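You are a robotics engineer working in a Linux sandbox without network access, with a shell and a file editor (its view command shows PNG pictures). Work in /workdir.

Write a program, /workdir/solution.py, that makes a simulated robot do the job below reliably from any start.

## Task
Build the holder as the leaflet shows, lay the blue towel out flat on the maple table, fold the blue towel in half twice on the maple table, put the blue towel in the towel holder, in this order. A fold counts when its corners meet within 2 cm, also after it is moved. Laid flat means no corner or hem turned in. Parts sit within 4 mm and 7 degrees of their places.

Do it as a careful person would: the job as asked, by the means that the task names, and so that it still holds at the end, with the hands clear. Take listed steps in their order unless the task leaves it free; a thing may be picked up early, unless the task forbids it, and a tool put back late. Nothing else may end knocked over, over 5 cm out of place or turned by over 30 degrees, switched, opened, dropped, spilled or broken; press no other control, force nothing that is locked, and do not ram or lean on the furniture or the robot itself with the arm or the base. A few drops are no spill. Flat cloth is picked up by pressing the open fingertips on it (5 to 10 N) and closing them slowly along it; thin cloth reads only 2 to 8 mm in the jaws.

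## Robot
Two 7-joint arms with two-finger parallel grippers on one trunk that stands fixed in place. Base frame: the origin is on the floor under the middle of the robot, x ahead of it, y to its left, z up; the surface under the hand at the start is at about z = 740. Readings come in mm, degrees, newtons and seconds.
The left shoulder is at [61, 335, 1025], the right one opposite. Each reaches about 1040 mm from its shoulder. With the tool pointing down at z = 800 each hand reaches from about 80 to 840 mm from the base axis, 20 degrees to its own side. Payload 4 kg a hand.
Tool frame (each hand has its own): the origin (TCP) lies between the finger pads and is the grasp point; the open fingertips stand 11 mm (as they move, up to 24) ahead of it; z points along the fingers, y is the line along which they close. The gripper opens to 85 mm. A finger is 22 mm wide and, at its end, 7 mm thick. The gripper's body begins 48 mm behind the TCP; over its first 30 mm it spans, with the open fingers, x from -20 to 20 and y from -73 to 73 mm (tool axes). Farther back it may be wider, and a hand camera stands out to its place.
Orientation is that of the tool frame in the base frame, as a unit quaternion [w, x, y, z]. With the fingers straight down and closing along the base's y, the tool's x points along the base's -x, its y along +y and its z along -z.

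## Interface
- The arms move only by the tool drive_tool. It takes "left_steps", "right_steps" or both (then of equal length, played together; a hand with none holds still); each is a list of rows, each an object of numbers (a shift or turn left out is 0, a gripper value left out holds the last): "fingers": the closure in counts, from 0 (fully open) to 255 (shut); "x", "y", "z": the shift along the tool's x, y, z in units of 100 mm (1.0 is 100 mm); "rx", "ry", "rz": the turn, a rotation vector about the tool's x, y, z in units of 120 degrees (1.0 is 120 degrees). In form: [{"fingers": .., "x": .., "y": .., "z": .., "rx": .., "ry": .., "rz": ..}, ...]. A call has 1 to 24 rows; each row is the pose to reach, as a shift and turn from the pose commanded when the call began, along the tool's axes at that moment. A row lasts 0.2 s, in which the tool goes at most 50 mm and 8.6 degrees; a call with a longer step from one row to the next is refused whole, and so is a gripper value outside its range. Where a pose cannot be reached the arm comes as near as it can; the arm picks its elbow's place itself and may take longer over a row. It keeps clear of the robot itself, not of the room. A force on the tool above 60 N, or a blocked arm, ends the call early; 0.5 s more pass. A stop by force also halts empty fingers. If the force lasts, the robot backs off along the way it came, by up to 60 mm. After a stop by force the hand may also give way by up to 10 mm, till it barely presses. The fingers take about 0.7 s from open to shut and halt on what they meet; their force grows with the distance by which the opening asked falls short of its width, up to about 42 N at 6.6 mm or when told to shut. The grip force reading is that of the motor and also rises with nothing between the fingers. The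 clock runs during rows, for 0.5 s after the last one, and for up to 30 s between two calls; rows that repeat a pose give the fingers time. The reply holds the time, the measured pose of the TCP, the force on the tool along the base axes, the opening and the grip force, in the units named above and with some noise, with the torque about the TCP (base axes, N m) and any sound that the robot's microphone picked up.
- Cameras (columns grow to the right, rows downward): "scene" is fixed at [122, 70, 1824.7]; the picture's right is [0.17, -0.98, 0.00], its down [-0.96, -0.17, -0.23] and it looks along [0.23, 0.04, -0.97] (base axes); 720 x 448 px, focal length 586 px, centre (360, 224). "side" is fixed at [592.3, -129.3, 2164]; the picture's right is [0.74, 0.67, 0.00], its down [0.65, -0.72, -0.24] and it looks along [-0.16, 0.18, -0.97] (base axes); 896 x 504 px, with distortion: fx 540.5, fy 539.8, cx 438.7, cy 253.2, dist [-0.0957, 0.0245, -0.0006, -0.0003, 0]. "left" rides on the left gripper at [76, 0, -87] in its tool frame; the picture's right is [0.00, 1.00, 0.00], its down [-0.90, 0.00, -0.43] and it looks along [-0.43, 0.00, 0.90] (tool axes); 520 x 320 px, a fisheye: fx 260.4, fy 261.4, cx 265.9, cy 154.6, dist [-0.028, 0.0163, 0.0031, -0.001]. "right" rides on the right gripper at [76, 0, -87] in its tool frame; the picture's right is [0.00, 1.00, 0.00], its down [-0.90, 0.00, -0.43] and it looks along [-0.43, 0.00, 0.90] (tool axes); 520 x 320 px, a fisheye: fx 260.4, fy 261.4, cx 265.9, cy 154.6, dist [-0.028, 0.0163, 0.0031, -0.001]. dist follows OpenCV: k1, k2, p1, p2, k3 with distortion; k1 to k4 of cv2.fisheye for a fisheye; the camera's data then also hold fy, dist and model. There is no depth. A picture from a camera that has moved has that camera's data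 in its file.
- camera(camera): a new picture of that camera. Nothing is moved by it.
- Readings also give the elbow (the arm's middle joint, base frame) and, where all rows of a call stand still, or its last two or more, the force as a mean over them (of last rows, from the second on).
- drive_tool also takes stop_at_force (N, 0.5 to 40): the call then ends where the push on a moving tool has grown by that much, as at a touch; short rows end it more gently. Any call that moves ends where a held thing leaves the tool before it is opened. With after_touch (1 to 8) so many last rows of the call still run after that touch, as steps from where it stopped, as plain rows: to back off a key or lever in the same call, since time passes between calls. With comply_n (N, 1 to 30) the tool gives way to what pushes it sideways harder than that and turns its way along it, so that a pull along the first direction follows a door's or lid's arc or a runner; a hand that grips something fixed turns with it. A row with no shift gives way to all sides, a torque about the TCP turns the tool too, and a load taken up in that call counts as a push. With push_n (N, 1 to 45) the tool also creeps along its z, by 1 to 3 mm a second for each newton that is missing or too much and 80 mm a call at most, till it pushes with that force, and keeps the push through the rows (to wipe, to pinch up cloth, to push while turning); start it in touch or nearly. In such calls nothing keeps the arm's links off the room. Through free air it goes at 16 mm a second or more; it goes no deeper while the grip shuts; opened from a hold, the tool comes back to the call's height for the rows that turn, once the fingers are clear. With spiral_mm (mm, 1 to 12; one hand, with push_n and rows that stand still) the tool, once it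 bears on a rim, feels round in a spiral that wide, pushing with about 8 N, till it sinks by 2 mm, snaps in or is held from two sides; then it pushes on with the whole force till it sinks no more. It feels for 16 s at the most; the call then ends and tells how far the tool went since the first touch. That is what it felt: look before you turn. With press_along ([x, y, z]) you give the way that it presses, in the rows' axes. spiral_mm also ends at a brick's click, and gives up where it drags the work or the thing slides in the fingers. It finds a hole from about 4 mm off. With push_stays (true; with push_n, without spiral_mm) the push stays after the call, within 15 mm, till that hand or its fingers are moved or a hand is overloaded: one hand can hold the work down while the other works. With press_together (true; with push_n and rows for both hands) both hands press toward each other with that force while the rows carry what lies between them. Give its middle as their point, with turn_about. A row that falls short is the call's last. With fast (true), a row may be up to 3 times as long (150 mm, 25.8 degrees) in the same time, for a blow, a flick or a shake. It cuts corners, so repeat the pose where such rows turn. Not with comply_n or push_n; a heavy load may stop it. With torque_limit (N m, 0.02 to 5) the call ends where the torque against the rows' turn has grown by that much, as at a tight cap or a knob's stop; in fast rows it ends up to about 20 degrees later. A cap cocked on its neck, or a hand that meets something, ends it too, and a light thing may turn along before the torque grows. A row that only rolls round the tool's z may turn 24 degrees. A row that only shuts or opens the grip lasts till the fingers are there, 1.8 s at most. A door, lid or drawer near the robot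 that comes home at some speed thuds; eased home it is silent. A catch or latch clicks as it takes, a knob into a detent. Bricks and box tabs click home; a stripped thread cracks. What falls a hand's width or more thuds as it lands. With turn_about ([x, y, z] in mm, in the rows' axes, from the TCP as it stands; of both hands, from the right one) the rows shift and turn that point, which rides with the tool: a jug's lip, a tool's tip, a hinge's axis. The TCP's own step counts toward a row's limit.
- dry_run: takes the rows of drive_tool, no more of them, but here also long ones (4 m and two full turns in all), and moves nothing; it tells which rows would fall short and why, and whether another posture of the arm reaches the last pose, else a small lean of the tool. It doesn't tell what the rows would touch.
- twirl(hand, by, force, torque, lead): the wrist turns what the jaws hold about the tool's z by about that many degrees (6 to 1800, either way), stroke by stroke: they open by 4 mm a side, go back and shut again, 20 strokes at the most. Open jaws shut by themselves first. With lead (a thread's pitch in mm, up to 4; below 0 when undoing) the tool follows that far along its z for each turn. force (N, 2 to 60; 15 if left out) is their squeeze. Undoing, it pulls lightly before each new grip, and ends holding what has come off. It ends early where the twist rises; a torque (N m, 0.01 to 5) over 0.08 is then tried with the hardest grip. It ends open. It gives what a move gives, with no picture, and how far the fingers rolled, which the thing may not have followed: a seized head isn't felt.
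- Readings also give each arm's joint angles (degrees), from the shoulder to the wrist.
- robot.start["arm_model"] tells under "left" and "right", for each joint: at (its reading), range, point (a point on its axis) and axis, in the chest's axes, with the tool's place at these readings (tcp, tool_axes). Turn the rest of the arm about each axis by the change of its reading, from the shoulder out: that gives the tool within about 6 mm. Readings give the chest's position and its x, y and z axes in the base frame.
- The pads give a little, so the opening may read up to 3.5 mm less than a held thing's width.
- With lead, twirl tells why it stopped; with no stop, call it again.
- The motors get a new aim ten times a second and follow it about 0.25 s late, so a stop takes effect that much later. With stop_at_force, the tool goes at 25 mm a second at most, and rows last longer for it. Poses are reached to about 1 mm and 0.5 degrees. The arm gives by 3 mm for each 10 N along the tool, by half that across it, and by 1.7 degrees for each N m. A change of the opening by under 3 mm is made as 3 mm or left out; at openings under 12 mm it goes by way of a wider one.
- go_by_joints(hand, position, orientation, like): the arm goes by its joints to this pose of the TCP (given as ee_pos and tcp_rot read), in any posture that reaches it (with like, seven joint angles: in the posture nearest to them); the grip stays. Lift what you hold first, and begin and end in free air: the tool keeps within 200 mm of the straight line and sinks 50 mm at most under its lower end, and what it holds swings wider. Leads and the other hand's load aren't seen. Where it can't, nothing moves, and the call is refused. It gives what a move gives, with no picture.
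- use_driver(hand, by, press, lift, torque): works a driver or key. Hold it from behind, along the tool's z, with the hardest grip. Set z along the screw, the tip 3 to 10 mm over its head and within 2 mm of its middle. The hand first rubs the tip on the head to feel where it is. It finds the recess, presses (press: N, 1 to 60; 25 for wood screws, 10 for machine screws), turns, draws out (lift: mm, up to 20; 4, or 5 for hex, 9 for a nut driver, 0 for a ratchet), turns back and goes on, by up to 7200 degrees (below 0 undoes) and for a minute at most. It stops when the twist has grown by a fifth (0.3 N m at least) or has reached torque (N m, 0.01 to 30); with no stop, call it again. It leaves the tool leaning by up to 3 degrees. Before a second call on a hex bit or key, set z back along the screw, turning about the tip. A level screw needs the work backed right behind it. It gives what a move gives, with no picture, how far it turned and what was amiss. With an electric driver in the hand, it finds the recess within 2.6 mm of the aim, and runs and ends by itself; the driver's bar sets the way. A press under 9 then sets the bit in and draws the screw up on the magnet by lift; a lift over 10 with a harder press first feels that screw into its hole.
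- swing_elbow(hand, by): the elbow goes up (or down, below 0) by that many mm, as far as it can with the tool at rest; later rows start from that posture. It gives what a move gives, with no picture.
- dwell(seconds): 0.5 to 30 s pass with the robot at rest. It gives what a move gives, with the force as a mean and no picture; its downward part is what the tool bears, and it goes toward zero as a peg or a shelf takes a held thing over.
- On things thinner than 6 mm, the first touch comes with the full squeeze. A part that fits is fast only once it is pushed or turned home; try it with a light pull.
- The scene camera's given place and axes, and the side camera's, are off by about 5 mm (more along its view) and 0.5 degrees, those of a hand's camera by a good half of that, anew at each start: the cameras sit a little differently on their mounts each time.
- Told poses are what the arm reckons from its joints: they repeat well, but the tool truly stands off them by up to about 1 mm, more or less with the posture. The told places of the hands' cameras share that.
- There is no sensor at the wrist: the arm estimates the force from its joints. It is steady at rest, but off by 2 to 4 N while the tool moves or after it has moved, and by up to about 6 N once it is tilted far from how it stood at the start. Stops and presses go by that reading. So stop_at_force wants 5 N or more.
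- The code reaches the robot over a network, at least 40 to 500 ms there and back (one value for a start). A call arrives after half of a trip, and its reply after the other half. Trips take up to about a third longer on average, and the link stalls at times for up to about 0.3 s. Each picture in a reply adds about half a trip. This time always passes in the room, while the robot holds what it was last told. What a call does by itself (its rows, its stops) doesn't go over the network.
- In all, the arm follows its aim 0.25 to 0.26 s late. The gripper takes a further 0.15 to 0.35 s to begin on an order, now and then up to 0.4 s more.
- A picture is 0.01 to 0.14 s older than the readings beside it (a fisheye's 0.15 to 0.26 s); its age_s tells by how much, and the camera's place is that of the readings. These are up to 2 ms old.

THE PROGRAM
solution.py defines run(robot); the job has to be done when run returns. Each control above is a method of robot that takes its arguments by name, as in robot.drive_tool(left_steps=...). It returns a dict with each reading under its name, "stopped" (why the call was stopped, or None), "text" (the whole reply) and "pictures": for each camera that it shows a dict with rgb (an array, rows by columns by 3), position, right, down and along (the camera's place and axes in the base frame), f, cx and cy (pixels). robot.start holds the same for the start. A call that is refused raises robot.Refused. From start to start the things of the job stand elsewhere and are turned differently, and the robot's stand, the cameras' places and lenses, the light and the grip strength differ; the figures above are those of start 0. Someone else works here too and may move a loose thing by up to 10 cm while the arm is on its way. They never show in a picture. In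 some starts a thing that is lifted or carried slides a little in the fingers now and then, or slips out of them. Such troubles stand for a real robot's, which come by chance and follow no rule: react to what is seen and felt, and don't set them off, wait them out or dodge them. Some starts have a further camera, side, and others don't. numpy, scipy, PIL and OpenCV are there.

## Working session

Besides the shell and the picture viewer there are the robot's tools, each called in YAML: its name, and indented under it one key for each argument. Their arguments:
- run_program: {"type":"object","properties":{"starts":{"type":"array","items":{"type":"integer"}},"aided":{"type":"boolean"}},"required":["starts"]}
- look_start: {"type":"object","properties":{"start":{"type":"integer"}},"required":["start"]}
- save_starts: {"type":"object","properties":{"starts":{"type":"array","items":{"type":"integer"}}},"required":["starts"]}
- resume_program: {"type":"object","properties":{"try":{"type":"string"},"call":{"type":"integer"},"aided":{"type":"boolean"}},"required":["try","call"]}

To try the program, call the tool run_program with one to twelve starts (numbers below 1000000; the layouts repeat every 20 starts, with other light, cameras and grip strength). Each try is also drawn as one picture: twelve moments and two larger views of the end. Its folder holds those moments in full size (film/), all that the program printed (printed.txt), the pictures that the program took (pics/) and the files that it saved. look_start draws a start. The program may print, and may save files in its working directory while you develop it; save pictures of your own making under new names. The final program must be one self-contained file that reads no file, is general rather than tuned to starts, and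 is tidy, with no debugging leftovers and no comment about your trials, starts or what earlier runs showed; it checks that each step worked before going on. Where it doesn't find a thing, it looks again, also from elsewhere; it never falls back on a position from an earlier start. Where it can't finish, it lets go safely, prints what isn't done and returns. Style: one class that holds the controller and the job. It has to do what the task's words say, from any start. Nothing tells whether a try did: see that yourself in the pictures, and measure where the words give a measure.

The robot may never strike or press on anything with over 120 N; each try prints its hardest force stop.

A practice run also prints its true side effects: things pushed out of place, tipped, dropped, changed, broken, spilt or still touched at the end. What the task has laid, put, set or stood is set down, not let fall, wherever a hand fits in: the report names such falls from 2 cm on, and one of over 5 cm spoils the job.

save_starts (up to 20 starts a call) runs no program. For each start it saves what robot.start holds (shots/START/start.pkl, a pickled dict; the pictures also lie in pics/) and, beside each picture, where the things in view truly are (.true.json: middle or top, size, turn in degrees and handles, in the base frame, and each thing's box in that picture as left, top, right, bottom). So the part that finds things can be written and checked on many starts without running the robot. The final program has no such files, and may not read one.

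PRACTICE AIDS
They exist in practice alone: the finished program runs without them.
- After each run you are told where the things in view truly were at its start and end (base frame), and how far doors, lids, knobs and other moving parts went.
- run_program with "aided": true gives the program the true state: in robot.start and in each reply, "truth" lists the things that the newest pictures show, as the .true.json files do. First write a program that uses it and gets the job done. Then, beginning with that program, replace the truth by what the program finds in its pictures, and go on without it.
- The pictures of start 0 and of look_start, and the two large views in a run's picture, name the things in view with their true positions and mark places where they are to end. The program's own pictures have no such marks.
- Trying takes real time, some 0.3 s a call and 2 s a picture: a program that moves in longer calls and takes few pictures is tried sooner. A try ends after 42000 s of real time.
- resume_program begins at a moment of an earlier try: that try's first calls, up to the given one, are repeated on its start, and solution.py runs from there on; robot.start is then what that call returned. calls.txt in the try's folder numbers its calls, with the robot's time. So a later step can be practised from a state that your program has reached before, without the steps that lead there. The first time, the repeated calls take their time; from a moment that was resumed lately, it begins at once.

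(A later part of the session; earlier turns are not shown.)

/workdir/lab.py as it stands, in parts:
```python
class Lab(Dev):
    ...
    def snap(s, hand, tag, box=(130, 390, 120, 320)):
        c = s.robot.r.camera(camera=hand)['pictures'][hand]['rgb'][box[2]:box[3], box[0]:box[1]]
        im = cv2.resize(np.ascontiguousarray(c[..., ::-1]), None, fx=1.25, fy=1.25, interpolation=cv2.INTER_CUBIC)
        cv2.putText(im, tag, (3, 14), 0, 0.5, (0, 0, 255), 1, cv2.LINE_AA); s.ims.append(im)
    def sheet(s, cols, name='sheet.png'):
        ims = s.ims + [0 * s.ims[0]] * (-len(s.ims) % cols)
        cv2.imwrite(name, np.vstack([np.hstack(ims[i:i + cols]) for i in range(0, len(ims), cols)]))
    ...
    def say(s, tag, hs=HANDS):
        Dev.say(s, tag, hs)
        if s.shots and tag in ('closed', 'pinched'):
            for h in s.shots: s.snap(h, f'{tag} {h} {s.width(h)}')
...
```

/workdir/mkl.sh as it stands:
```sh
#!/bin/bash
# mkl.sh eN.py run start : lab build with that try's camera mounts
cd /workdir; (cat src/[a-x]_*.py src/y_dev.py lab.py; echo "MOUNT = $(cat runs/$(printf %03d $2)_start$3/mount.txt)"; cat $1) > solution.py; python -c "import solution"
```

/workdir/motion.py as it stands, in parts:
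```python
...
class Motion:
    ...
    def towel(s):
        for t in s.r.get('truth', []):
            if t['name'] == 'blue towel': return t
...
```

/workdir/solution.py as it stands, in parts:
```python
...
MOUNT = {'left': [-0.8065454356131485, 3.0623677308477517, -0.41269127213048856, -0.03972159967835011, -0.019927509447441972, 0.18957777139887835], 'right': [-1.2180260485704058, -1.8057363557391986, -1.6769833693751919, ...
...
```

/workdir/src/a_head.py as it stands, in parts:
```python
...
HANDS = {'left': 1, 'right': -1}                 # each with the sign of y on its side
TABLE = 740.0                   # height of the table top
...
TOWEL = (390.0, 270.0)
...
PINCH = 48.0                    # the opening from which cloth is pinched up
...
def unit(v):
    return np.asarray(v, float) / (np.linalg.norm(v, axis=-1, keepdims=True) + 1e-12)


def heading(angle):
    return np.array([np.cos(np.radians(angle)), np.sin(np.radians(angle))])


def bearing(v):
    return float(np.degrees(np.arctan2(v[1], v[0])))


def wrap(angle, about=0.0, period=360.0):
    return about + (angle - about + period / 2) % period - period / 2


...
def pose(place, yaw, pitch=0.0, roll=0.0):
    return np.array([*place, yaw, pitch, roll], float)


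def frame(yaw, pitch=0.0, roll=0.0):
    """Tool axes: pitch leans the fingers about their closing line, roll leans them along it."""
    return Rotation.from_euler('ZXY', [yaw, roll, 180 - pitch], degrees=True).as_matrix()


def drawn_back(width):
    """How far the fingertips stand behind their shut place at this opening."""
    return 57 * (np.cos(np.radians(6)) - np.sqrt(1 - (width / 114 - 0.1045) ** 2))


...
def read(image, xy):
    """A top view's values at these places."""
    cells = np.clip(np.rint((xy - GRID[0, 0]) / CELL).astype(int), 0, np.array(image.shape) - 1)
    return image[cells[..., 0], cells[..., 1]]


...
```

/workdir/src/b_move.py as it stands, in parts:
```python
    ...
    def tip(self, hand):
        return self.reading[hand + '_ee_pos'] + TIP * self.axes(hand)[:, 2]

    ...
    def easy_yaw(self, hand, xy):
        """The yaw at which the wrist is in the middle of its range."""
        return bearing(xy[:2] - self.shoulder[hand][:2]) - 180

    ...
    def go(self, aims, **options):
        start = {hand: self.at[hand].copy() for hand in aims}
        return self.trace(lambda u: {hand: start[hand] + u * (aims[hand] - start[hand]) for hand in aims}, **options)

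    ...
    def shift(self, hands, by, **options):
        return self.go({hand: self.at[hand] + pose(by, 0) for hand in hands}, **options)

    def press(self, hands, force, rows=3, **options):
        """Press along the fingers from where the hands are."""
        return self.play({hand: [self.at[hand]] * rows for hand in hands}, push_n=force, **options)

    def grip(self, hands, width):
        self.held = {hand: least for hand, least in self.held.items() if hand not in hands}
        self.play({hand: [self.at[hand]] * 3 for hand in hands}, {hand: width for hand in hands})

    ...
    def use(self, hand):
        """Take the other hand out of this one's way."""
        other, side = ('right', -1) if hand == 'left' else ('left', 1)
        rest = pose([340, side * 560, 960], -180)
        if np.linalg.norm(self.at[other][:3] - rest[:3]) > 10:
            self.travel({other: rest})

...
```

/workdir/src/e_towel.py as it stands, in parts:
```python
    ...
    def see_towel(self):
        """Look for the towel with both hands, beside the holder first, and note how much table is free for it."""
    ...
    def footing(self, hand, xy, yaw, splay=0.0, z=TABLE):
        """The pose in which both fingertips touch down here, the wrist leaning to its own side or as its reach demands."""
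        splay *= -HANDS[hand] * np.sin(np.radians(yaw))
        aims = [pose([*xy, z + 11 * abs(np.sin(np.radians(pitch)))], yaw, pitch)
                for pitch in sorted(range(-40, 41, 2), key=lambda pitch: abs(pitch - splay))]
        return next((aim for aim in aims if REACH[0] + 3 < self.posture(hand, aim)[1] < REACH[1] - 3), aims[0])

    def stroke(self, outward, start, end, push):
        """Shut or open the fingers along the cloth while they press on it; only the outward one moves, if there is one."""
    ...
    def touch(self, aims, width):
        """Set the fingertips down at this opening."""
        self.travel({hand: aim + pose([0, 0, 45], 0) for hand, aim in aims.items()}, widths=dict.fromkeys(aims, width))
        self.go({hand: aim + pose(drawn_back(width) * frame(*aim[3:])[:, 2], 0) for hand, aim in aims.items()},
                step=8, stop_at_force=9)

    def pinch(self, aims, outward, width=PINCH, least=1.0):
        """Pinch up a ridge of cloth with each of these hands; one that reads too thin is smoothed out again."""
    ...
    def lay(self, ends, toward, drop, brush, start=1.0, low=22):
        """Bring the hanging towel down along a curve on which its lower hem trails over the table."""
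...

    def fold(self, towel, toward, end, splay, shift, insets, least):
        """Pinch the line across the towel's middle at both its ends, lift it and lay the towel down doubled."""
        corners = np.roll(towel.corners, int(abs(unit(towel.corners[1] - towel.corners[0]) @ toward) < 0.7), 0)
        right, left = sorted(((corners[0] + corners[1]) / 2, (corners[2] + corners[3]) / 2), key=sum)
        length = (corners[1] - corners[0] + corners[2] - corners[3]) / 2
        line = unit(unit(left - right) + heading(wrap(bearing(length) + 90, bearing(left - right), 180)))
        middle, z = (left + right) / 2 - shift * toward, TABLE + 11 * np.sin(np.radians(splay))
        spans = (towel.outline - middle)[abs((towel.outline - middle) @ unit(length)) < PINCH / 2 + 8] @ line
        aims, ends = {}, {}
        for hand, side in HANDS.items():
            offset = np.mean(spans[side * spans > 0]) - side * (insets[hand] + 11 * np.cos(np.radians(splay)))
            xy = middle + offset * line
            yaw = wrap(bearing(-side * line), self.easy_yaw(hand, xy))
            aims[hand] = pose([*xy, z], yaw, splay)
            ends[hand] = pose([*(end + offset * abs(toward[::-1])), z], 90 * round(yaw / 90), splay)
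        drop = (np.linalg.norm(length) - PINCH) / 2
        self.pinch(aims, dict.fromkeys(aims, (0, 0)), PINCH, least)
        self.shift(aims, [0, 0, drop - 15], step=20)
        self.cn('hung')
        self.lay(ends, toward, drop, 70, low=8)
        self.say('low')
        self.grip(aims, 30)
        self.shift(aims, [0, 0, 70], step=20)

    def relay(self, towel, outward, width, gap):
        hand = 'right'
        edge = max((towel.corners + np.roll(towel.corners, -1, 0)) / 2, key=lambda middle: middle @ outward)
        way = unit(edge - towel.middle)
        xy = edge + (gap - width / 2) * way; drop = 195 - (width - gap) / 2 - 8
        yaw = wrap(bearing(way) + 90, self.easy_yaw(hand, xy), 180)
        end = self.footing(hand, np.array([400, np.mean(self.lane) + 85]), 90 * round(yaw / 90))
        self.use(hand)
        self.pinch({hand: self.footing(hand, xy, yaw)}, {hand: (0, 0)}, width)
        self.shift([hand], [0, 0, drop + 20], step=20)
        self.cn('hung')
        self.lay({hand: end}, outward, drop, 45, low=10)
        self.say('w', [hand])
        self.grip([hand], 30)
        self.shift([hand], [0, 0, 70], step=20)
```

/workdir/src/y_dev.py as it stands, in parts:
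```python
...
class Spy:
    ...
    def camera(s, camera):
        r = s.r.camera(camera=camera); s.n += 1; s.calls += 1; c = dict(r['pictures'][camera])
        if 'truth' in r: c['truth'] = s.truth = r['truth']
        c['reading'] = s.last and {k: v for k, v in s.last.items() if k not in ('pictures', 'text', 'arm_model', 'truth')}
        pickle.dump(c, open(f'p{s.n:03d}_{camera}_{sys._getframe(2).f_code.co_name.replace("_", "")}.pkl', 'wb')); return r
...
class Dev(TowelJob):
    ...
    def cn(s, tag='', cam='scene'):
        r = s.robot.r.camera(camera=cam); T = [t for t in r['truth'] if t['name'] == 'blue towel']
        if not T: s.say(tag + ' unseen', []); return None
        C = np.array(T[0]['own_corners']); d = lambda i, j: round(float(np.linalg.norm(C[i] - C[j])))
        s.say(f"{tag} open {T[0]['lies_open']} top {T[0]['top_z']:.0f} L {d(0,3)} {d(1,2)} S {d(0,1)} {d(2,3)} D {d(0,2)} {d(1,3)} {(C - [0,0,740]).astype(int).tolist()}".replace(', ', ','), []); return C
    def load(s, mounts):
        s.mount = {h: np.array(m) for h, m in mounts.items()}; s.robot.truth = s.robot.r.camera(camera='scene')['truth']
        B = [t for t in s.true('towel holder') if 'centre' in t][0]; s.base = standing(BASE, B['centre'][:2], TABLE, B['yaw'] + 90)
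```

View /workdir/runs/049_start128/sheet.png

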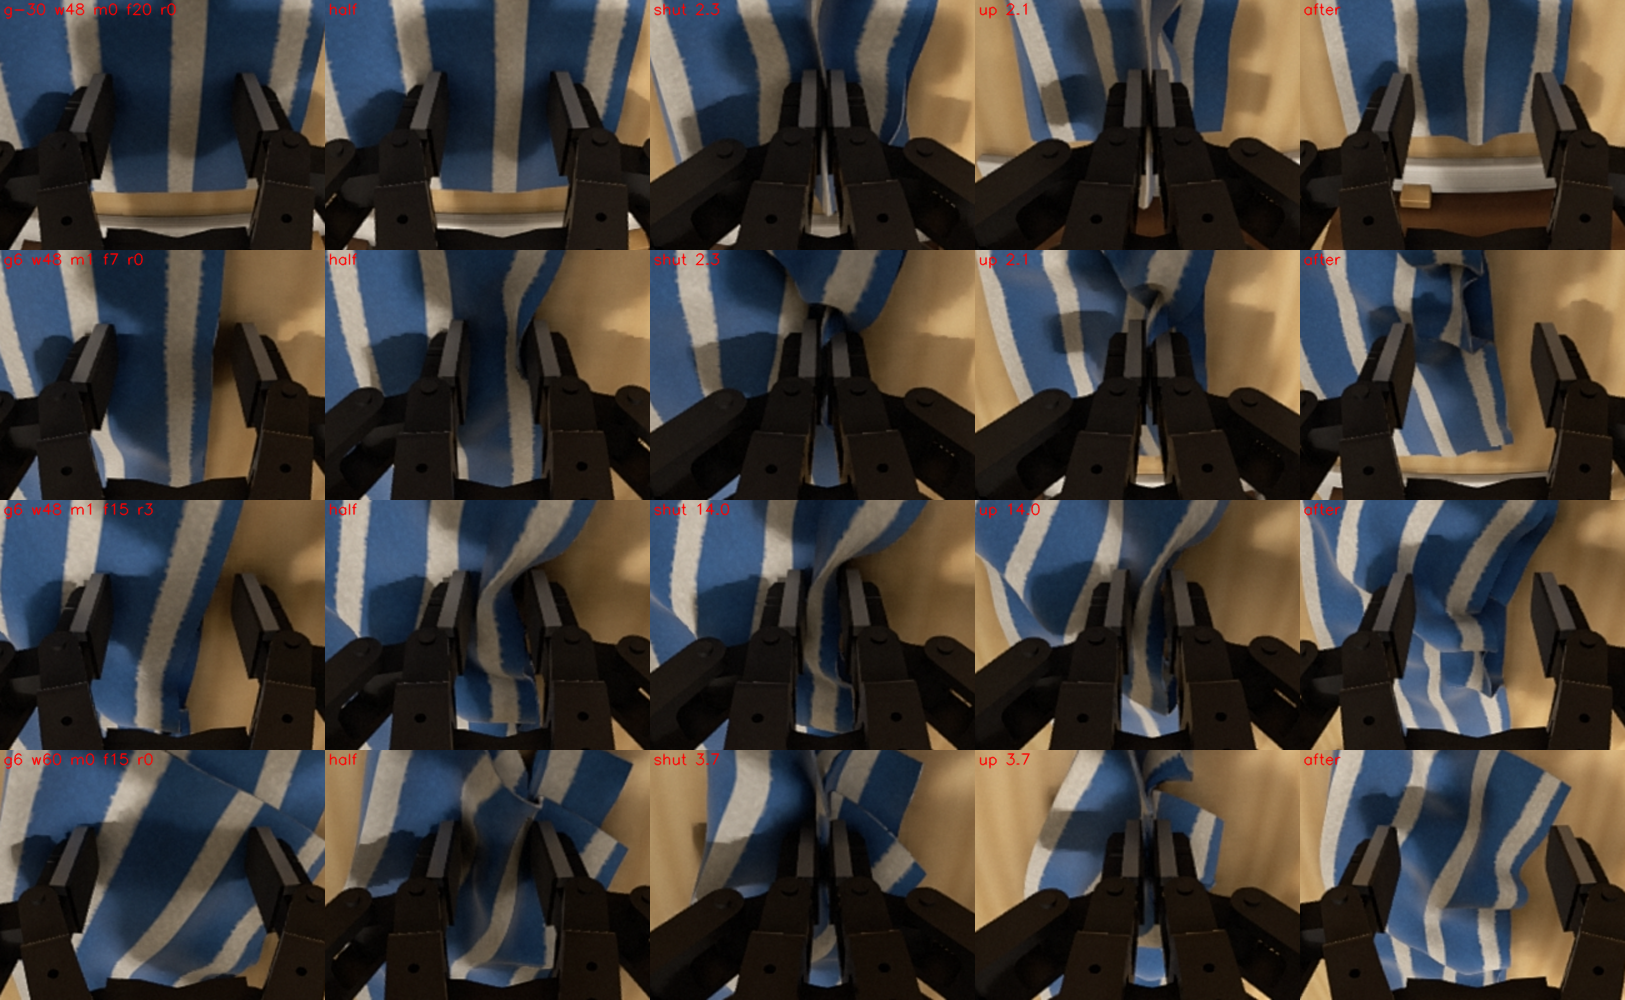

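```bash
cd /workdir; cat > e39.py <<'E'
def run(robot):
    J = Lab(Spy(robot)); J.load(MOUNT); hand = 'right'; J.use(hand)
    def C(): return np.array([t for t in robot.camera(camera='scene')['truth'] if t['name'] == 'blue towel'][0]['own_corners'])[:2, :2]
    for force, step, pitch in ((7, 5, 0), (7, 1, 0), (2, 5, 0), (2, 1, 0), (20, 5, 0), (20, 1, 0), (40, 3, 0), (7, 5, 20), (20, 5, 20), (7, 15, 0)):
        c = C(); xy = c.max(0) + [16, 16]
        aim = pose([*xy, TABLE + 11 * np.sin(np.radians(pitch))], -180, pitch)
        if J.at[hand][2] > 800: J.touch({hand: aim}, 0)
        else: J.go({hand: aim + pose([0, 0, 12], 0)}); J.go({hand: aim}, step=8, stop_at_force=9)
        J.press([hand], force); a = C(); z = J.tip(hand)[2]
        J.shift([hand], [15, 0, 0], step=step, push_n=force); b = C()
        J.shift([hand], [-15, 0, 0], step=step, push_n=force); d = C()
        print(force, step, pitch, f'z{z:.1f}', 'at', a.ravel(), 'in', (b - a).ravel(), 'out', (d - b).ravel(), J.reading['stopped'])
        J.shift([hand], [0, 0, 14])
E
./mkl.sh e39.py 48 128
```

```text
(no output)
```

resume_program:
  try: "048_start128"
  call: 100
  aided: true

```text
start 128: the program ran to its end; ended at 394 s after 103 calls; force stops 0; side effects: none; picture: runs/053_start128/film.png
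truly, at the start (base frame, mm): towel holder middle [383.0, -256.0, 749.0], turned -101.0 degrees; side slat middle [380.0, 455.0, 782.0], turned -90.0 degrees; side slat middle [380.0, 415.0, 782.0], turned -90.0 degrees; cross slat middle [380.0, 375.0, 786.0], turned -90.0 degrees; blue towel middle [382.0, 86.0, 761.0], its own corners [[458.0, -4.0, 741.0], [402.0, 83.0, 741.0], [352.0, 247.0, 741.0], [470.0, 91.0, 741.0]], 27% lying open; maple table top [585.0, 70.0, 740.0], turned -90.0 degrees; towel holder top [366.0, -253.0, 759.0], turned -101.0 degrees; slat board middle [380.0, 415.0, 754.0], turned -90.0 degrees; towel holder leaflet middle [722.0, 42.0, 873.0], turned -93.0 degrees; filter base middle [866.0, 498.0, 772.0], turned -78.0 degrees
truly, at the end (base frame, mm): towel holder middle [383.0, -256.0, 749.0], turned -101.0 degrees; side slat middle [380.0, 455.0, 782.0], turned -90.0 degrees; side slat middle [380.0, 415.0, 782.0], turned -90.0 degrees; cross slat middle [380.0, 375.0, 786.0], turned -90.0 degrees; blue towel middle [414.0, 123.0, 743.0], its own corners [[359.0, -77.0, 741.0], [350.0, -69.0, 741.0], [344.0, 316.0, 745.0], [352.0, 318.0, 741.0]], 50% lying open; maple table top [585.0, 70.0, 740.0], turned -90.0 degrees; towel holder top [366.0, -253.0, 759.0], turned -101.0 degrees; slat board middle [380.0, 415.0, 754.0], turned -90.0 degrees; towel holder leaflet middle [722.0, 42.0, 873.0], turned -93.0 degrees
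7 5 0 z742.3 at [355. -78. 347. -71.] in [14.  1. 14.  1.] out [-12.   1. -12.   1.] None
7 1 0 z742.4 at [355. -76. 347. -69.] in [13.  0. 13.  0.] out [-10.   0. -10.   0.] None
2 5 0 z742.5 at [355. -77. 346. -69.] in [14.  0. 14.  0.] out [-13.   0. -13.  -1.] None
2 1 0 z742.5 at [356. -77. 347. -70.] in [13.  0. 13.  0.] out [-13.   0. -13.   0.] None
20 5 0 z741.8 at [356. -77. 347. -70.] in [13.  2. 13.  2.] out [-7.  0. -7.  1.] None
20 1 0 z742.2 at [356. -77. 347. -70.] in [13.  2. 13.  2.] out [-7.  1. -6.  1.] None
40 3 0 z742.0 at [356. -77. 347. -69.] in [12.  4. 13.  3.] out [ 0.  0. -1.  1.] None
7 5 20 z745.6 at [362. -75. 352. -70.] in [13.  1. 13.  0.] out [-11.  -2.  -9.   0.] None
20 5 20 z745.7 at [363. -77. 354. -70.] in [9. 3. 8. 2.] out [-6.  0. -5.  0.] None
7 15 0 z742.2 at [359. -77. 350. -69.] in [13.  1. 13.  0.] out [-11.   0. -11.   1.] None
```

```bash
cd /workdir; for r in 046_start108 046_start109 046_start111 046_start115 046_start114 047_start120 047_start124 047_start125 047_start126; do echo $r; grep -A12 FLAT runs/$r/say.txt | grep -E '^(hung|SEE)' | sed -n 2,4p | sed -E 's/#[0-9]+ ?//g; s/t[0-9]+\([0-9]+\)//; s/^(hung|SEE).*\[\[/\1 [[/' ; done; ls runs/047_start120/film | head -20; grep -n "stroke" runs/047_start120/log.txt | tail -4 | cut -c1-420; grep -n "stroke" runs/046_start108/log.txt | tail -4 | cut -c1-420
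```

```text
046_start108
SEE [[535,-8,2],[262,-6,2],[255,-1,1],[530,-5,1]]  
hung [[411,-7,21],[381,4,27],[399,1,21],[407,-1,18]]  
SEE [[351,-13,2],[341,-6,4],[339,-8,2],[341,-6,1]]  
046_start109
SEE [[537,32,2],[263,31,1],[256,43,1],[532,42,1]]  
hung [[404,37,19],[381,36,26],[393,39,21],[405,43,18]]  
SEE [[350,32,1],[336,37,3],[338,38,2],[340,40,1]]  
046_start111
SEE [[540,9,3],[265,15,1],[256,22,1],[533,12,1]]  
hung [[419,17,19],[394,14,28],[400,19,13],[417,22,15]]  
SEE [[346,12,1],[340,11,6],[329,13,1],[335,18,1]]  
046_start115
SEE [[533,-26,3],[262,-24,1],[254,-12,6],[530,-22,1]]  
hung [[419,-20,22],[379,-24,38],[403,-17,21],[418,-21,21]]  
SEE [[343,-24,1],[340,-22,6],[332,-18,5],[334,-20,1]]  
046_start114
SEE [[534,23,3],[262,21,1],[254,27,1],[531,27,1]]  
hung [[408,27,21],[384,28,29],[360,64,1],[448,81,1]]  
SEE [[370,13,1],[349,30,1],[298,96,1],[377,86,1]]  
047_start120
SEE [[535,43,3],[260,44,1],[251,52,1],[529,49,1]]  
hung [[394,38,26],[382,48,43],[354,79,1],[430,83,1]]  
SEE [[347,37,1],[359,59,3],[305,86,1],[369,105,1]]  
047_start124
SEE [[536,47,4],[263,48,1],[257,61,1],[530,58,1]]  
hung [[408,41,28],[385,52,40],[365,85,1],[442,98,1]]  
SEE [[348,44,1],[344,59,2],[289,131,1],[388,117,1]]  
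047_start125
SEE [[533,32,2],[260,34,1],[253,43,1],[528,37,1]]  
hung [[387,33,35],[378,33,37],[343,85,1],[452,101,1]]  
SEE [[386,25,1],[349,29,1],[268,118,1],[409,124,1]]  
047_start126
SEE [[538,69,3],[272,76,15],[258,77,1],[533,73,1]]  
hung [[412,65,32],[366,85,44],[362,126,1],[446,131,1]]  
SEE [[377,61,1],[362,79,18],[290,142,1],[376,147,1]]  
00_0s.png
01_24s.png
02_62s.png
03_88s.png
04_111s.png
05_142s.png
06_187s.png
07_233s.png
08_291s.png
09_364s.png
10_470s.png
11_504s.png
```

```bash
cd /workdir; cat > e40.py <<'E'
def run(robot):
    J = Lab(Spy(robot)); J.load(MOUNT); hand = 'right'; J.use(hand)
    def C(): return np.array([t for t in robot.camera(camera='scene')['truth'] if t['name'] == 'blue towel'][0]['own_corners'])[:, :2]
    def L(c): return np.array([np.linalg.norm(c[0] - c[3]), np.linalg.norm(c[1] - c[2])]).round()
    for width, force, inset, y, pitch in ((84, 7, 16, 120, 0), (84, 7, 16, 135, 0), (84, 20, 30, 120, 0), (84, 3, 16, 110, 0), (66, 7, 16, 120, 0), (66, 20, 16, 132, 0), (84, 7, 26, 120, 14),
                                   (48, 7, 16, 120, 0), (48, 20, 16, 132, 0), (84, 7, 60, 120, 0)):
        aim = pose([352 + inset, y, TABLE + 11 * np.sin(np.radians(pitch))], 0 if pitch else -180, pitch)
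        if pitch: aim[3:5] = -180, -pitch
        if J.at[hand][2] > 800: J.touch({hand: aim}, width)
        else: J.go({hand: aim + pose([0, 0, 12], 0)}, widths={hand: width}, hold=2); J.go({hand: aim + pose(drawn_back(width) * frame(*aim[3:])[:, 2], 0)}, step=8, stop_at_force=9)
        a = C(); J.stroke({hand: (0, 0)}, width, width - 30, force); b = C(); J.snap(hand, f'{width} {force} {inset} {L(b) - L(a)}'); st = J.reading['stopped']
        J.stroke({hand: (0, 0)}, width - 30, width, force); d = C(); J.snap(hand, f'after {L(d)}')
        print(width, force, inset, y, pitch, 'at', L(a), 'in', L(b) - L(a), 'after', L(d), d.ravel(), st)
        J.shift([hand], [0, 0, 14])
    J.sheet(6)
E
./mkl.sh e40.py 48 128
```

```text
(no output)
```

resume_program:
  try: "048_start128"
  call: 100
  aided: true

```text
start 128: the program ran to its end; ended at 502 s after 123 calls; force stops 0; side effects: none; picture: runs/054_start128/film.png
truly, at the start (base frame, mm): towel holder middle [383.0, -256.0, 749.0], turned -101.0 degrees; side slat middle [380.0, 455.0, 782.0], turned -90.0 degrees; side slat middle [380.0, 415.0, 782.0], turned -90.0 degrees; cross slat middle [380.0, 375.0, 786.0], turned -90.0 degrees; blue towel middle [382.0, 86.0, 761.0], its own corners [[458.0, -4.0, 741.0], [402.0, 83.0, 741.0], [352.0, 247.0, 741.0], [470.0, 91.0, 741.0]], 27% lying open; maple table top [585.0, 70.0, 740.0], turned -90.0 degrees; towel holder top [366.0, -253.0, 759.0], turned -101.0 degrees; slat board middle [380.0, 415.0, 754.0], turned -90.0 degrees; towel holder leaflet middle [722.0, 42.0, 873.0], turned -93.0 degrees; filter base middle [866.0, 498.0, 772.0], turned -78.0 degrees
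truly, at the end (base frame, mm): towel holder middle [383.0, -256.0, 749.0], turned -101.0 degrees; side slat middle [380.0, 455.0, 782.0], turned -90.0 degrees; side slat middle [380.0, 415.0, 782.0], turned -90.0 degrees; cross slat middle [380.0, 375.0, 786.0], turned -90.0 degrees; blue towel middle [396.0, 129.0, 748.0], its own corners [[305.0, 22.0, 741.0], [301.0, 33.0, 741.0], [282.0, 193.0, 745.0], [287.0, 203.0, 741.0]], 40% lying open; maple table top [585.0, 70.0, 740.0], turned -90.0 degrees; towel holder top [366.0, -253.0, 759.0], turned -101.0 degrees; slat board middle [380.0, 415.0, 754.0], turned -90.0 degrees; towel holder leaflet middle [722.0, 42.0, 873.0], turned -93.0 degrees
84 7 16 120 0 at [396. 386.] in [-34. -34.] after [380. 370.] [350. -68. 342. -60. 338. 310. 345. 312.] None
84 7 16 135 0 at [382. 372.] in [-29. -30.] after [376. 366.] [346. -65. 339. -57. 335. 309. 342. 311.] None
84 20 30 120 0 at [377. 367.] in [-73. -75.] after [299. 287.] [339. -25. 332. -16. 317. 271. 324. 274.] None
84 3 16 110 0 at [318. 307.] in [-37. -37.] after [312. 301.] [336. -37. 329. -29. 310. 271. 316. 274.] None
66 7 16 120 0 at [312. 302.] in [-33. -34.] after [304. 294.] [334. -32. 327. -25. 305. 268. 312. 271.] None
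66 20 16 132 0 at [308. 297.] in [-42. -43.] after [237. 225.] [314.   1. 309.  10. 294. 235. 299. 238.] None
84 7 26 120 14 at [251. 239.] in [-48. -51.] after [241. 228.] [313.  -4. 308.   5. 291. 232. 296. 236.] None
48 7 16 120 0 at [244. 232.] in [-37. -40.] after [230. 217.] [312.   1. 307.  10. 286. 226. 292. 230.] None
48 20 16 132 0 at [235. 221.] in [-40. -45.] after [183. 162.] [300.  27. 296.  39. 279. 200. 285. 209.] None
84 7 60 120 0 at [188. 167.] in [-18. -18.] after [181. 160.] [305.  23. 301.  34. 282. 193. 287. 203.] None
```

View /workdir/runs/054_start128/sheet.png

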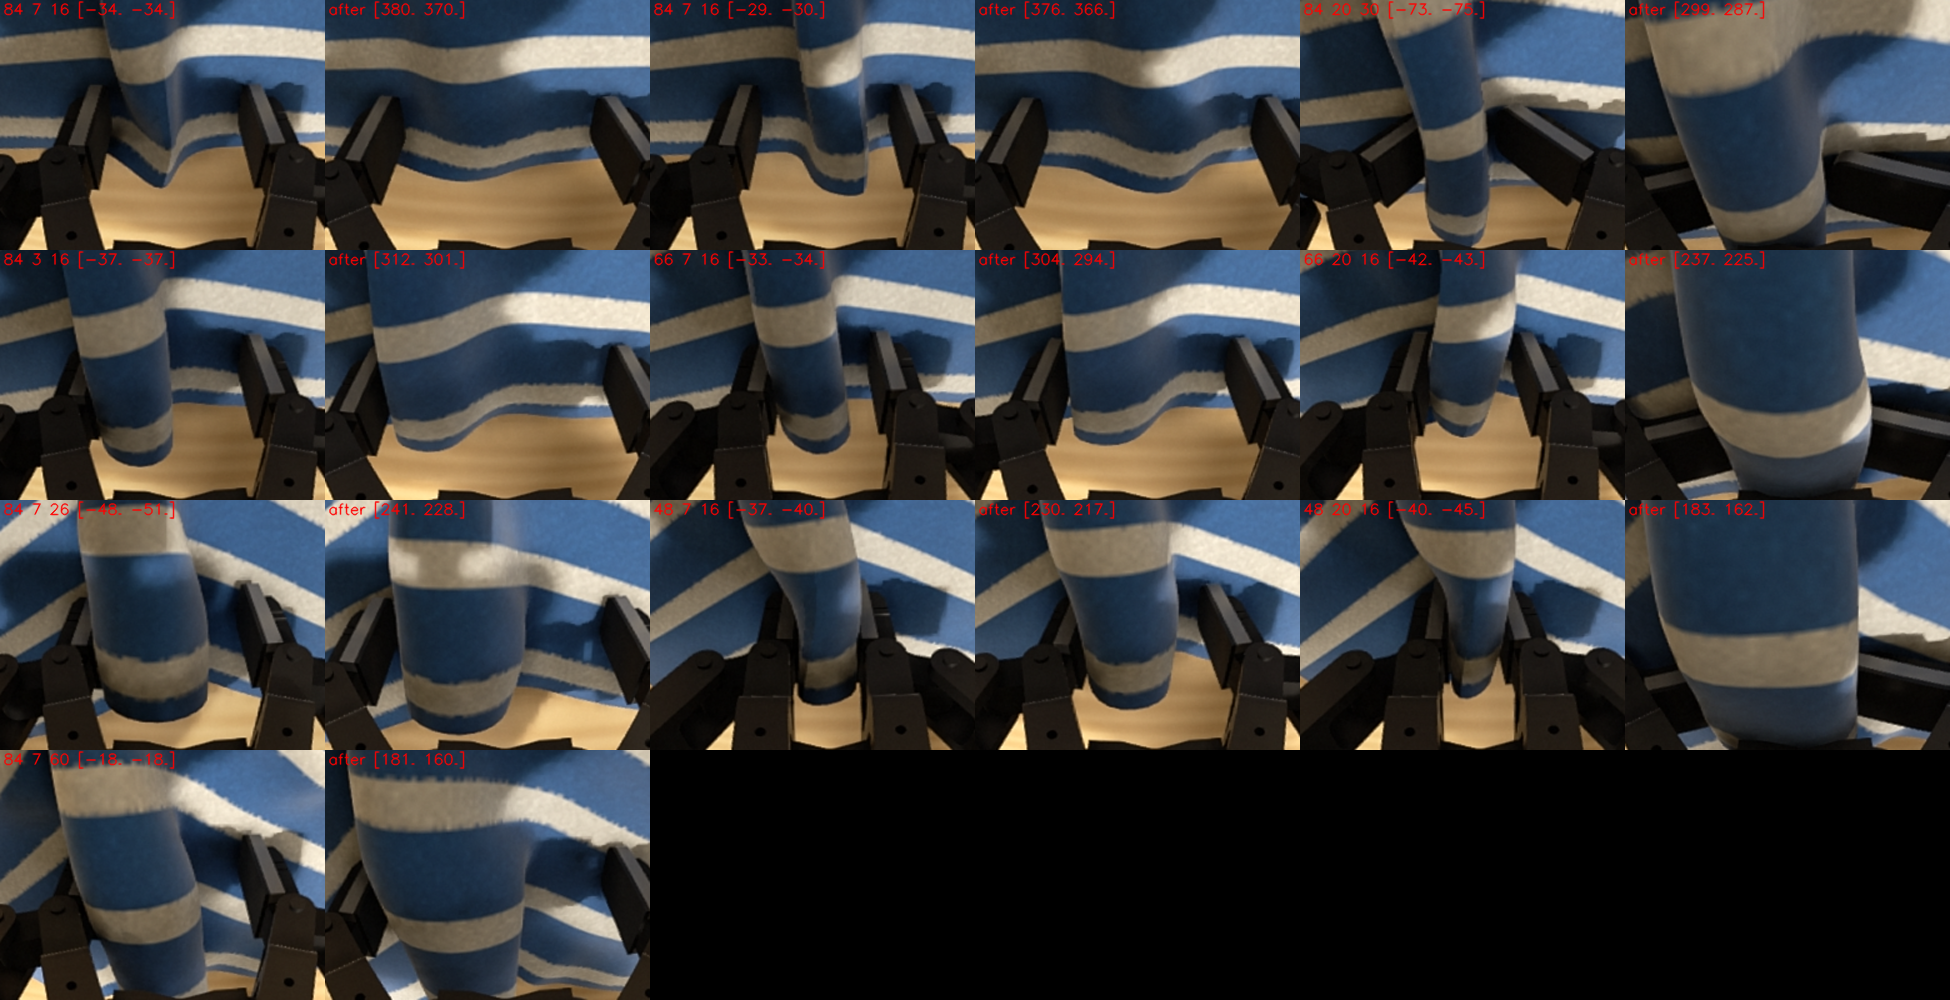

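```bash
cd /workdir; for s in 128 130 132 134 136 131 133 135 137 139; do echo $s $(grep -A14 -m1 FLAT runs/048_start$s/say.txt | grep -E '^(closed|pinched|SEE)' | sed -n 3,6p | sed -E 's/#[0-9]+ ?//g; s/t[0-9]+\([0-9]+\)//; s/F\[[^]]*\]//g; s/stray.*top [0-9]+//; s/ +/ /g; s/L.*D [0-9]+ [0-9]+//; s/SEE p[0-9]+//') | cut -c1-330; done
```

```text
128 [[355,-78,1],[347,-71,1],[346,318,5],[353,320,1]] closed l: [462.7 122.5 745. ] w7.1 r: [371. 122.4 745.3] w7.1 pinched l: [461.9 122.9 781.3] w3.7 r: [370.2 121.5 780.9] w5.3 [[343,30,2],[340,37,5],[350,44,1],[351,38,2]]
130 [[352,-57,1],[347,-48,2],[350,341,11],[350,341,1]] closed l: [463.5 143.2 745. ] w4.0 r: [370.2 144.7 745.3] w6.8 pinched l: [462.9 143.9 781.7] w3.7 r: [370.1 143.6 780.8] w5.9 [[351,52,2],[345,61,7],[348,67,1],[361,55,1]]
132 [[354,-44,1],[345,-35,1],[346,350,10],[351,351,1]] closed l: [460.9 155.8 745.3] w8.0 r: [370.1 157.1 749.7] w5.6 pinched l: [459.8 156. 780.8] w3.2 r: [367.7 156.3 785. ] w2.4 [[401,48,1],[355,83,1],[346,88,1],[491,95,1]]
134 [[353,-40,1],[345,-31,1],[355,355,13],[354,355,1]] closed l: [462. 157.7 744.7] w2.8 r: [372.9 159.1 746.9] w4.5 pinched l: [460.7 158.3 780.3] w2.8 r: [372.7 157.7 783.2] w4.5 [[360,59,2],[339,79,1],[356,78,3],[371,63,1]]
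136 [[348,-28,1],[346,-21,2],[347,365,7],[352,371,1]] closed l: [460.6 170.6 745.3] w4.0 r: [370.9 172. 744.5] w3.2 pinched l: [460. 170.7 781.6] w3.6 r: [370.6 171.5 780.4] w2.9 [[386,63,1],[341,93,1],[320,117,1],[407,94,1]]
131 [[351,-49,1],[347,-41,1],[346,351,9],[350,348,1]] closed l: [341.6 558.9 959.6] w84.8 r: [409.9 153.4 741.6] w2.4 pinched l: [341.7 558.9 959.6] w84.8 r: [409.3 152.3 777.9] w2.4 [[371,55,1],[364,63,1],[344,79,1],[408,56,1]]
133 [[352,59,1],[346,66,4],[350,458,12],[350,458,1]] closed l: [340.4 561. 959.6] w85.3 r: [409.6 260.3 743. ] w2.4 pinched l: [340.5 561. 959.6] w85.3 r: [409.5 259.2 779.5] w2.4 [[444,163,1],[422,174,8],[411,178,1],[462,194,1]]
135 [[355,-110,1],[352,-93,12],[347,286,12],[351,288,1]] closed l: [341.5 561.5 959.4] w85.1 r: [409.3 93. 742.8] w6.1 pinched l: [341.6 561.5 959.4] w85.1 r: [408.5 91.8 777.9] w2.4 [[338,6,2],[349,14,14],[328,38,1],[352,15,1]]
137 [[355,36,1],[349,46,1],[345,438,6],[353,434,1]] closed l: [340.9 559.2 960.7] w85.2 r: [410.4 238.8 741.9] w7.6 pinched l: [341. 559.2 960.6] w85.2 r: [409.8 237.2 777.1] w2.4 [[415,134,1],[380,149,1],[356,168,1],[424,161,1]]
139 [[346,14,1],[339,21,1],[349,407,13],[353,406,1]] closed l: [339.4 559.7 960.6] w85.2 r: [408. 208.9 742. ] w2.4 pinched l: [339.5 559.7 960.5] w85.2 r: [408.2 208.5 778.7] w2.4 [[382,104,1],[374,111,2],[340,139,1],[405,132,1]]
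```

```bash
cd /workdir; python - <<'E'
s=open('src/e_towel.py').read()
a=s.index('    def fold(self'); b=s.index('    def relay(self')
s=s[:a]+'''    def fold(self, towel, toward, end, splays, shift, insets, width, least=1.0):
        """Pinch the line across the towel's middle at both its ends, lift it and lay the towel down doubled."""
        corners = np.roll(towel.corners, int(abs(unit(towel.corners[1] - towel.corners[0]) @ toward) < 0.7), 0)
        right, left = sorted(((corners[0] + corners[1]) / 2, (corners[2] + corners[3]) / 2), key=sum)
        length = (corners[1] - corners[0] + corners[2] - corners[3]) / 2
        line = unit(unit(left - right) + heading(wrap(bearing(length) + 90, bearing(left - right), 180)))
        middle = (left + right) / 2 - shift * toward
        spans = (towel.outline - middle)[abs((towel.outline - middle) @ unit(length)) < width / 2 + 8] @ line
        aims, ends = {}, {}
        for hand, side in HANDS.items():
            offset, z = np.mean(spans[side * spans > 0]) - side * insets[hand], TABLE + 11 * np.sin(np.radians(splays[hand]))
            xy = middle + offset * line
            yaw = wrap(bearing(-side * line), self.easy_yaw(hand, xy))
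            aims[hand] = pose([*xy, z], yaw, splays[hand])
            ends[hand] = pose([*(end + offset * abs(toward[::-1])), z], 90 * round(yaw / 90), splays[hand])
        drop = (np.linalg.norm(length) - width) / 2
        self.pinch(aims, dict.fromkeys(aims, (0, 0)), width, least)
        self.shift(aims, [0, 0, drop - 15], step=20)
        self.cn('hung')
        self.lay(ends, toward, drop, 70, low=8)
        self.say('low'); self.cn('low')
        self.grip(aims, 30)
        if width > PINCH:
            self.shift(aims, [0, 0, 10], step=10)
            self.shift(aims, [*(45 * toward), 10], step=10)
        self.shift(aims, [0, 0, 70], step=20)

'''+s[b:]
open('src/e_towel.py','w').write(s)
s=open('lab.py').read().replace("('closed', 'pinched')","('closed', 'pinched', 'low')")
open('lab.py','w').write(s)
E
cat > e41.py <<'E'
def run(robot):
    J = Lab(Spy(robot)); J.load(MOUNT); t = J.see_towel(); J.shots = HANDS
    J.fold(t, np.array([0, 1.]), np.array([t.middle[0], np.mean(J.lane) + 85]), {'left': 28, 'right': 0}, 3, {'left': 15, 'right': 18}, 82)
    for h in HANDS: J.snap(h, 'end', (60, 460, 12, 320)); J.ims[-1] = cv2.resize(J.ims[-1], (325, 250))
    t = J.see_towel(); J.say('FOLDED', []); J.shots = ['right']
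    J.relay(t, np.array([0, 1.]), 34, 5); t = J.see_towel(); J.sheet(5)
    print(re.sub(r' F\[.*?\]| #\d+ t\d+\(\d+\)', '', open('say.txt').read()))
import re
E
./mkl.sh e41.py 48 128
```

```text
(no output)
```

resume_program:
  try: "048_start128"
  call: 100
  aided: true

```text
start 128: the program ran to its end; ended at 375 s after 63 calls; force stops 0; side effects: none; picture: runs/055_start128/film.png
truly, at the start (base frame, mm): towel holder middle [383.0, -256.0, 749.0], turned -101.0 degrees; side slat middle [380.0, 455.0, 782.0], turned -90.0 degrees; side slat middle [380.0, 415.0, 782.0], turned -90.0 degrees; cross slat middle [380.0, 375.0, 786.0], turned -90.0 degrees; blue towel middle [382.0, 86.0, 761.0], its own corners [[458.0, -4.0, 741.0], [402.0, 83.0, 741.0], [352.0, 247.0, 741.0], [470.0, 91.0, 741.0]], 27% lying open; maple table top [585.0, 70.0, 740.0], turned -90.0 degrees; towel holder top [366.0, -253.0, 759.0], turned -101.0 degrees; slat board middle [380.0, 415.0, 754.0], turned -90.0 degrees; towel holder leaflet middle [722.0, 42.0, 873.0], turned -93.0 degrees; filter base middle [866.0, 498.0, 772.0], turned -78.0 degrees
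truly, at the end (base frame, mm): towel holder middle [383.0, -256.0, 749.0], turned -101.0 degrees; side slat middle [380.0, 455.0, 782.0], turned -90.0 degrees; side slat middle [380.0, 415.0, 782.0], turned -90.0 degrees; cross slat middle [380.0, 375.0, 786.0], turned -90.0 degrees; blue towel middle [409.0, 98.0, 756.0], its own corners [[416.0, 70.0, 741.0], [354.0, 19.0, 742.0], [355.0, 28.0, 741.0], [452.0, 130.0, 742.0]], 24% lying open; maple table top [585.0, 70.0, 740.0], turned -90.0 degrees; towel holder top [366.0, -253.0, 759.0], turned -101.0 degrees; slat board middle [380.0, 415.0, 754.0], turned -90.0 degrees; towel holder leaflet middle [722.0, 42.0, 873.0], turned -93.0 degrees
SEE p2 stray 9 sides [132. 398. 136. 398.] mid [409. 123.] | open 0.51 top 759 L 398 389 S 11 8 D 396 391 [[355,-78,1],[347,-71,1],[346,318,5],[353,320,1]] 
closed  l: [459.9 118.2 747.1] w8.5 r: [359.9 120.1 742.8] w5.3
pinched  l: [460.2 119.6 783.1] w3.7 r: [359.4 118.  777. ] w5.3
hung open 0.06 top 957 L 13 24 S 9 13 D 23 17 [[363,115,15],[364,113,24],[353,134,22],[364,128,17]] 
low  l: [461.6 199.4 756.2] w3.9 r: [360.6 203.3 752.2] w5.3
low open 0.22 top 785 L 9 22 S 5 15 D 21 7 [[364,38,3],[368,41,5],[352,55,1],[365,47,2]] 
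SEE p4 stray 10 sides [195. 134. 193. 140.] mid [418. 130.] | open 0.26 top 769 L 9 21 S 5 15 D 21 7 [[376,22,3],[379,25,5],[363,38,1],[376,31,2]] 
FOLDED 
closed  l: [340.6 559.4 960.9] w85.1 r: [407.9 215.9 743.9] w3.2
pinched  l: [340.8 559.4 960.8] w85.1 r: [406.9 212.6 776.1] w2.3
hung open 0.12 top 988 L 91 18 S 74 151 D 88 136 [[416,194,1],[372,228,50],[356,236,50],[499,232,1]] 
w  r: [400.3 200.6 750.1] w2.3
SEE p6 stray 17 sides [208. 119. 187. 118.] mid [399. 108.] | open 0.24 top 788 L 70 9 S 80 141 D 74 148 [[416,70,1],[354,19,2],[355,28,1],[452,130,2]]
```

View /workdir/runs/055_start128/sheet.png

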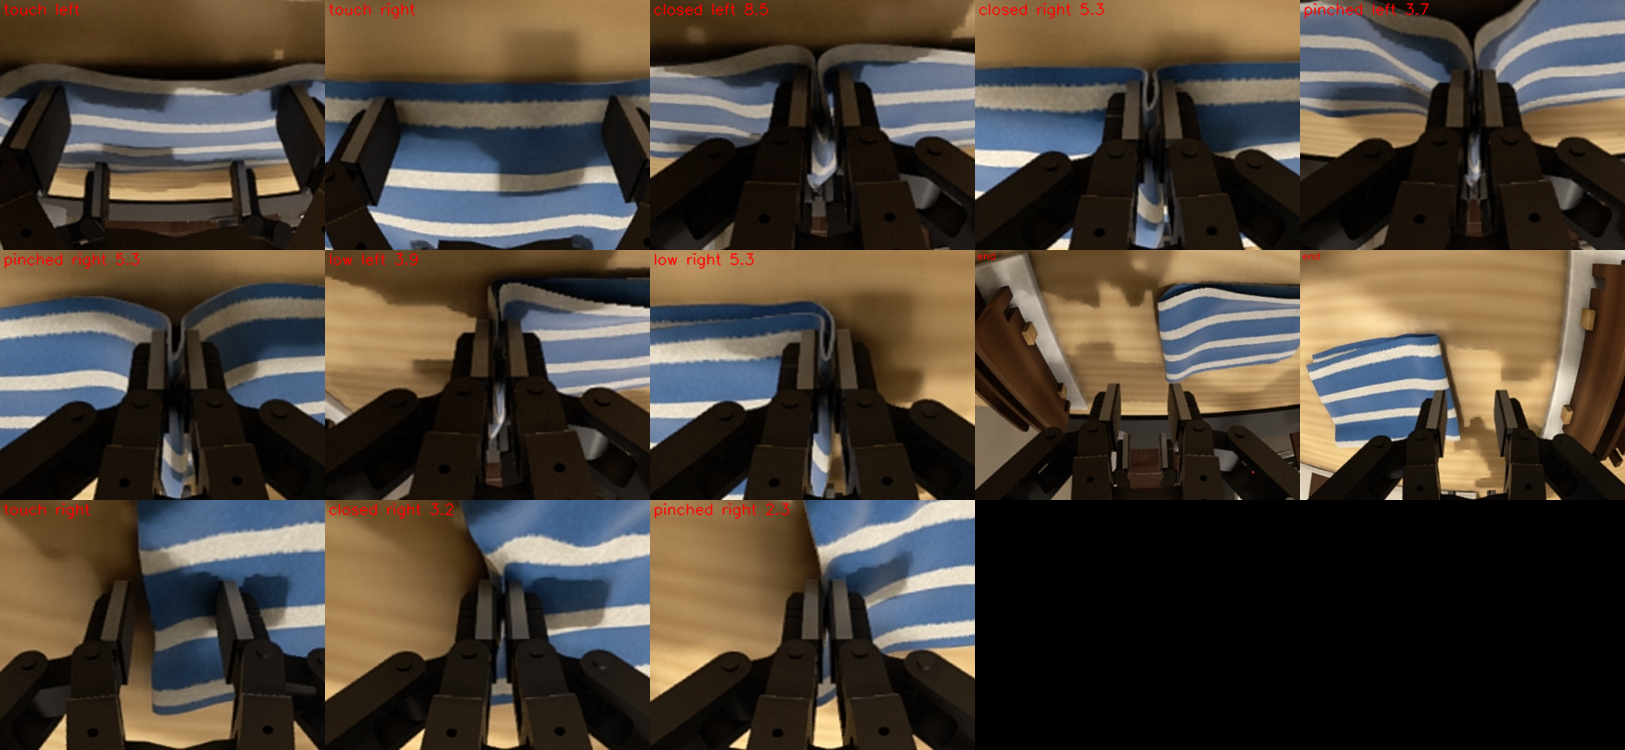

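```bash
cd /workdir; cat runs/055_start128/calls.txt | sed -n '96,140p' | cut -c1-90 | tail -22
```

```text
119 284.2 s camera
120 284.9 s camera
121 287.7 s drive_tool
122 288.3 s camera
123 291.9 s drive_tool
124 293.3 s drive_tool
125 297.6 s drive_tool
126 298.1 s camera
127 298.8 s camera
128 299.6 s camera
129 301.4 s drive_tool
130 302.8 s drive_tool
131 304.8 s drive_tool
132 306.7 s drive_tool
133 307.2 s camera
134 308.0 s camera
135 310.1 s drive_tool
136 312.2 s drive_tool
137 317.9 s drive_tool
138 320.4 s drive_tool
139 320.9 s camera
140 321.6 s camera
```

```bash
cd /workdir; grep -n FOLDED runs/055_start128/say.txt; sed -n '140,150p' runs/055_start128/calls.txt | cut -c1-60; python - <<'E'
s=open('src/e_towel.py').read()
a=s.index('    def relay(self')
s=s[:a]+'''    def relay(self, towel, outward, place, toward, z, width=82, inset=12):
        hand, drop = 'right', TOWEL[0] / 2 - width - inset
        edge = max((towel.corners + np.roll(towel.corners, -1, 0)) / 2, key=lambda middle: middle @ outward)
        way = unit(edge - towel.middle)
        xy, turn = edge - (inset + width / 2) * way, wrap(bearing(toward) - bearing(way))
        yaw = wrap(bearing(toward) + 90, (self.easy_yaw(hand, place) + self.easy_yaw(hand, xy) + turn) / 2, 180)
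        end = self.footing(hand, place - (width / 2 - 15) * toward, yaw, z=z + 4)
        self.use(hand)
        self.pinch({hand: self.footing(hand, xy, yaw - turn)}, {hand: (0, 0)}, width)
        self.shift([hand], [0, 0, drop + 60], step=20)
        self.cn('hung')
        self.lay({hand: end}, toward, drop, 45)
        self.say('low', [hand]); self.cn('low')
        self.held = {}
        self.go({hand: end + pose([*(-15 * toward), 3], 0)}, step=6)
        self.say('low', [hand])
        self.stroke({hand: toward}, 0, width, 4)
        self.say('low', [hand])
        self.shift([hand], [0, 0, 70], step=20)
'''
open('src/e_towel.py','w').write(s)
E
cat > e42.py <<'E'
def run(robot):
    J = Lab(Spy(robot)); J.load(MOUNT); t = J.see_towel(); J.shots = ['right']
    J.relay(t, np.array([0, 1.]), np.array([440, 130.]), np.array([1., 0]), TABLE); t = J.see_towel()
    J.relay(t, np.array([1., 0]), np.array([400, 160.]), np.array([0, 1.]), TABLE, 70, 12); t = J.see_towel()
    J.sheet(6)
    print(re.sub(r' F\[.*?\]| #\d+ t\d+\(\d+\)| l: .*?w[\d.]+', '', open('say.txt').read()))
import re
E
./mkl.sh e42.py 48 128
```

```text
8:FOLDED #27 t320(346) 
140 321.6 s camera
141 325.6 s drive_tool
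142 327.8 s drive_tool
143 329.5 s drive_tool
144 332.2 s drive_tool
145 334.0 s drive_tool
146 334.5 s camera
147 336.3 s drive_tool
148 344.8 s drive_tool
149 345.3 s camera
150 347.5 s drive_tool
```

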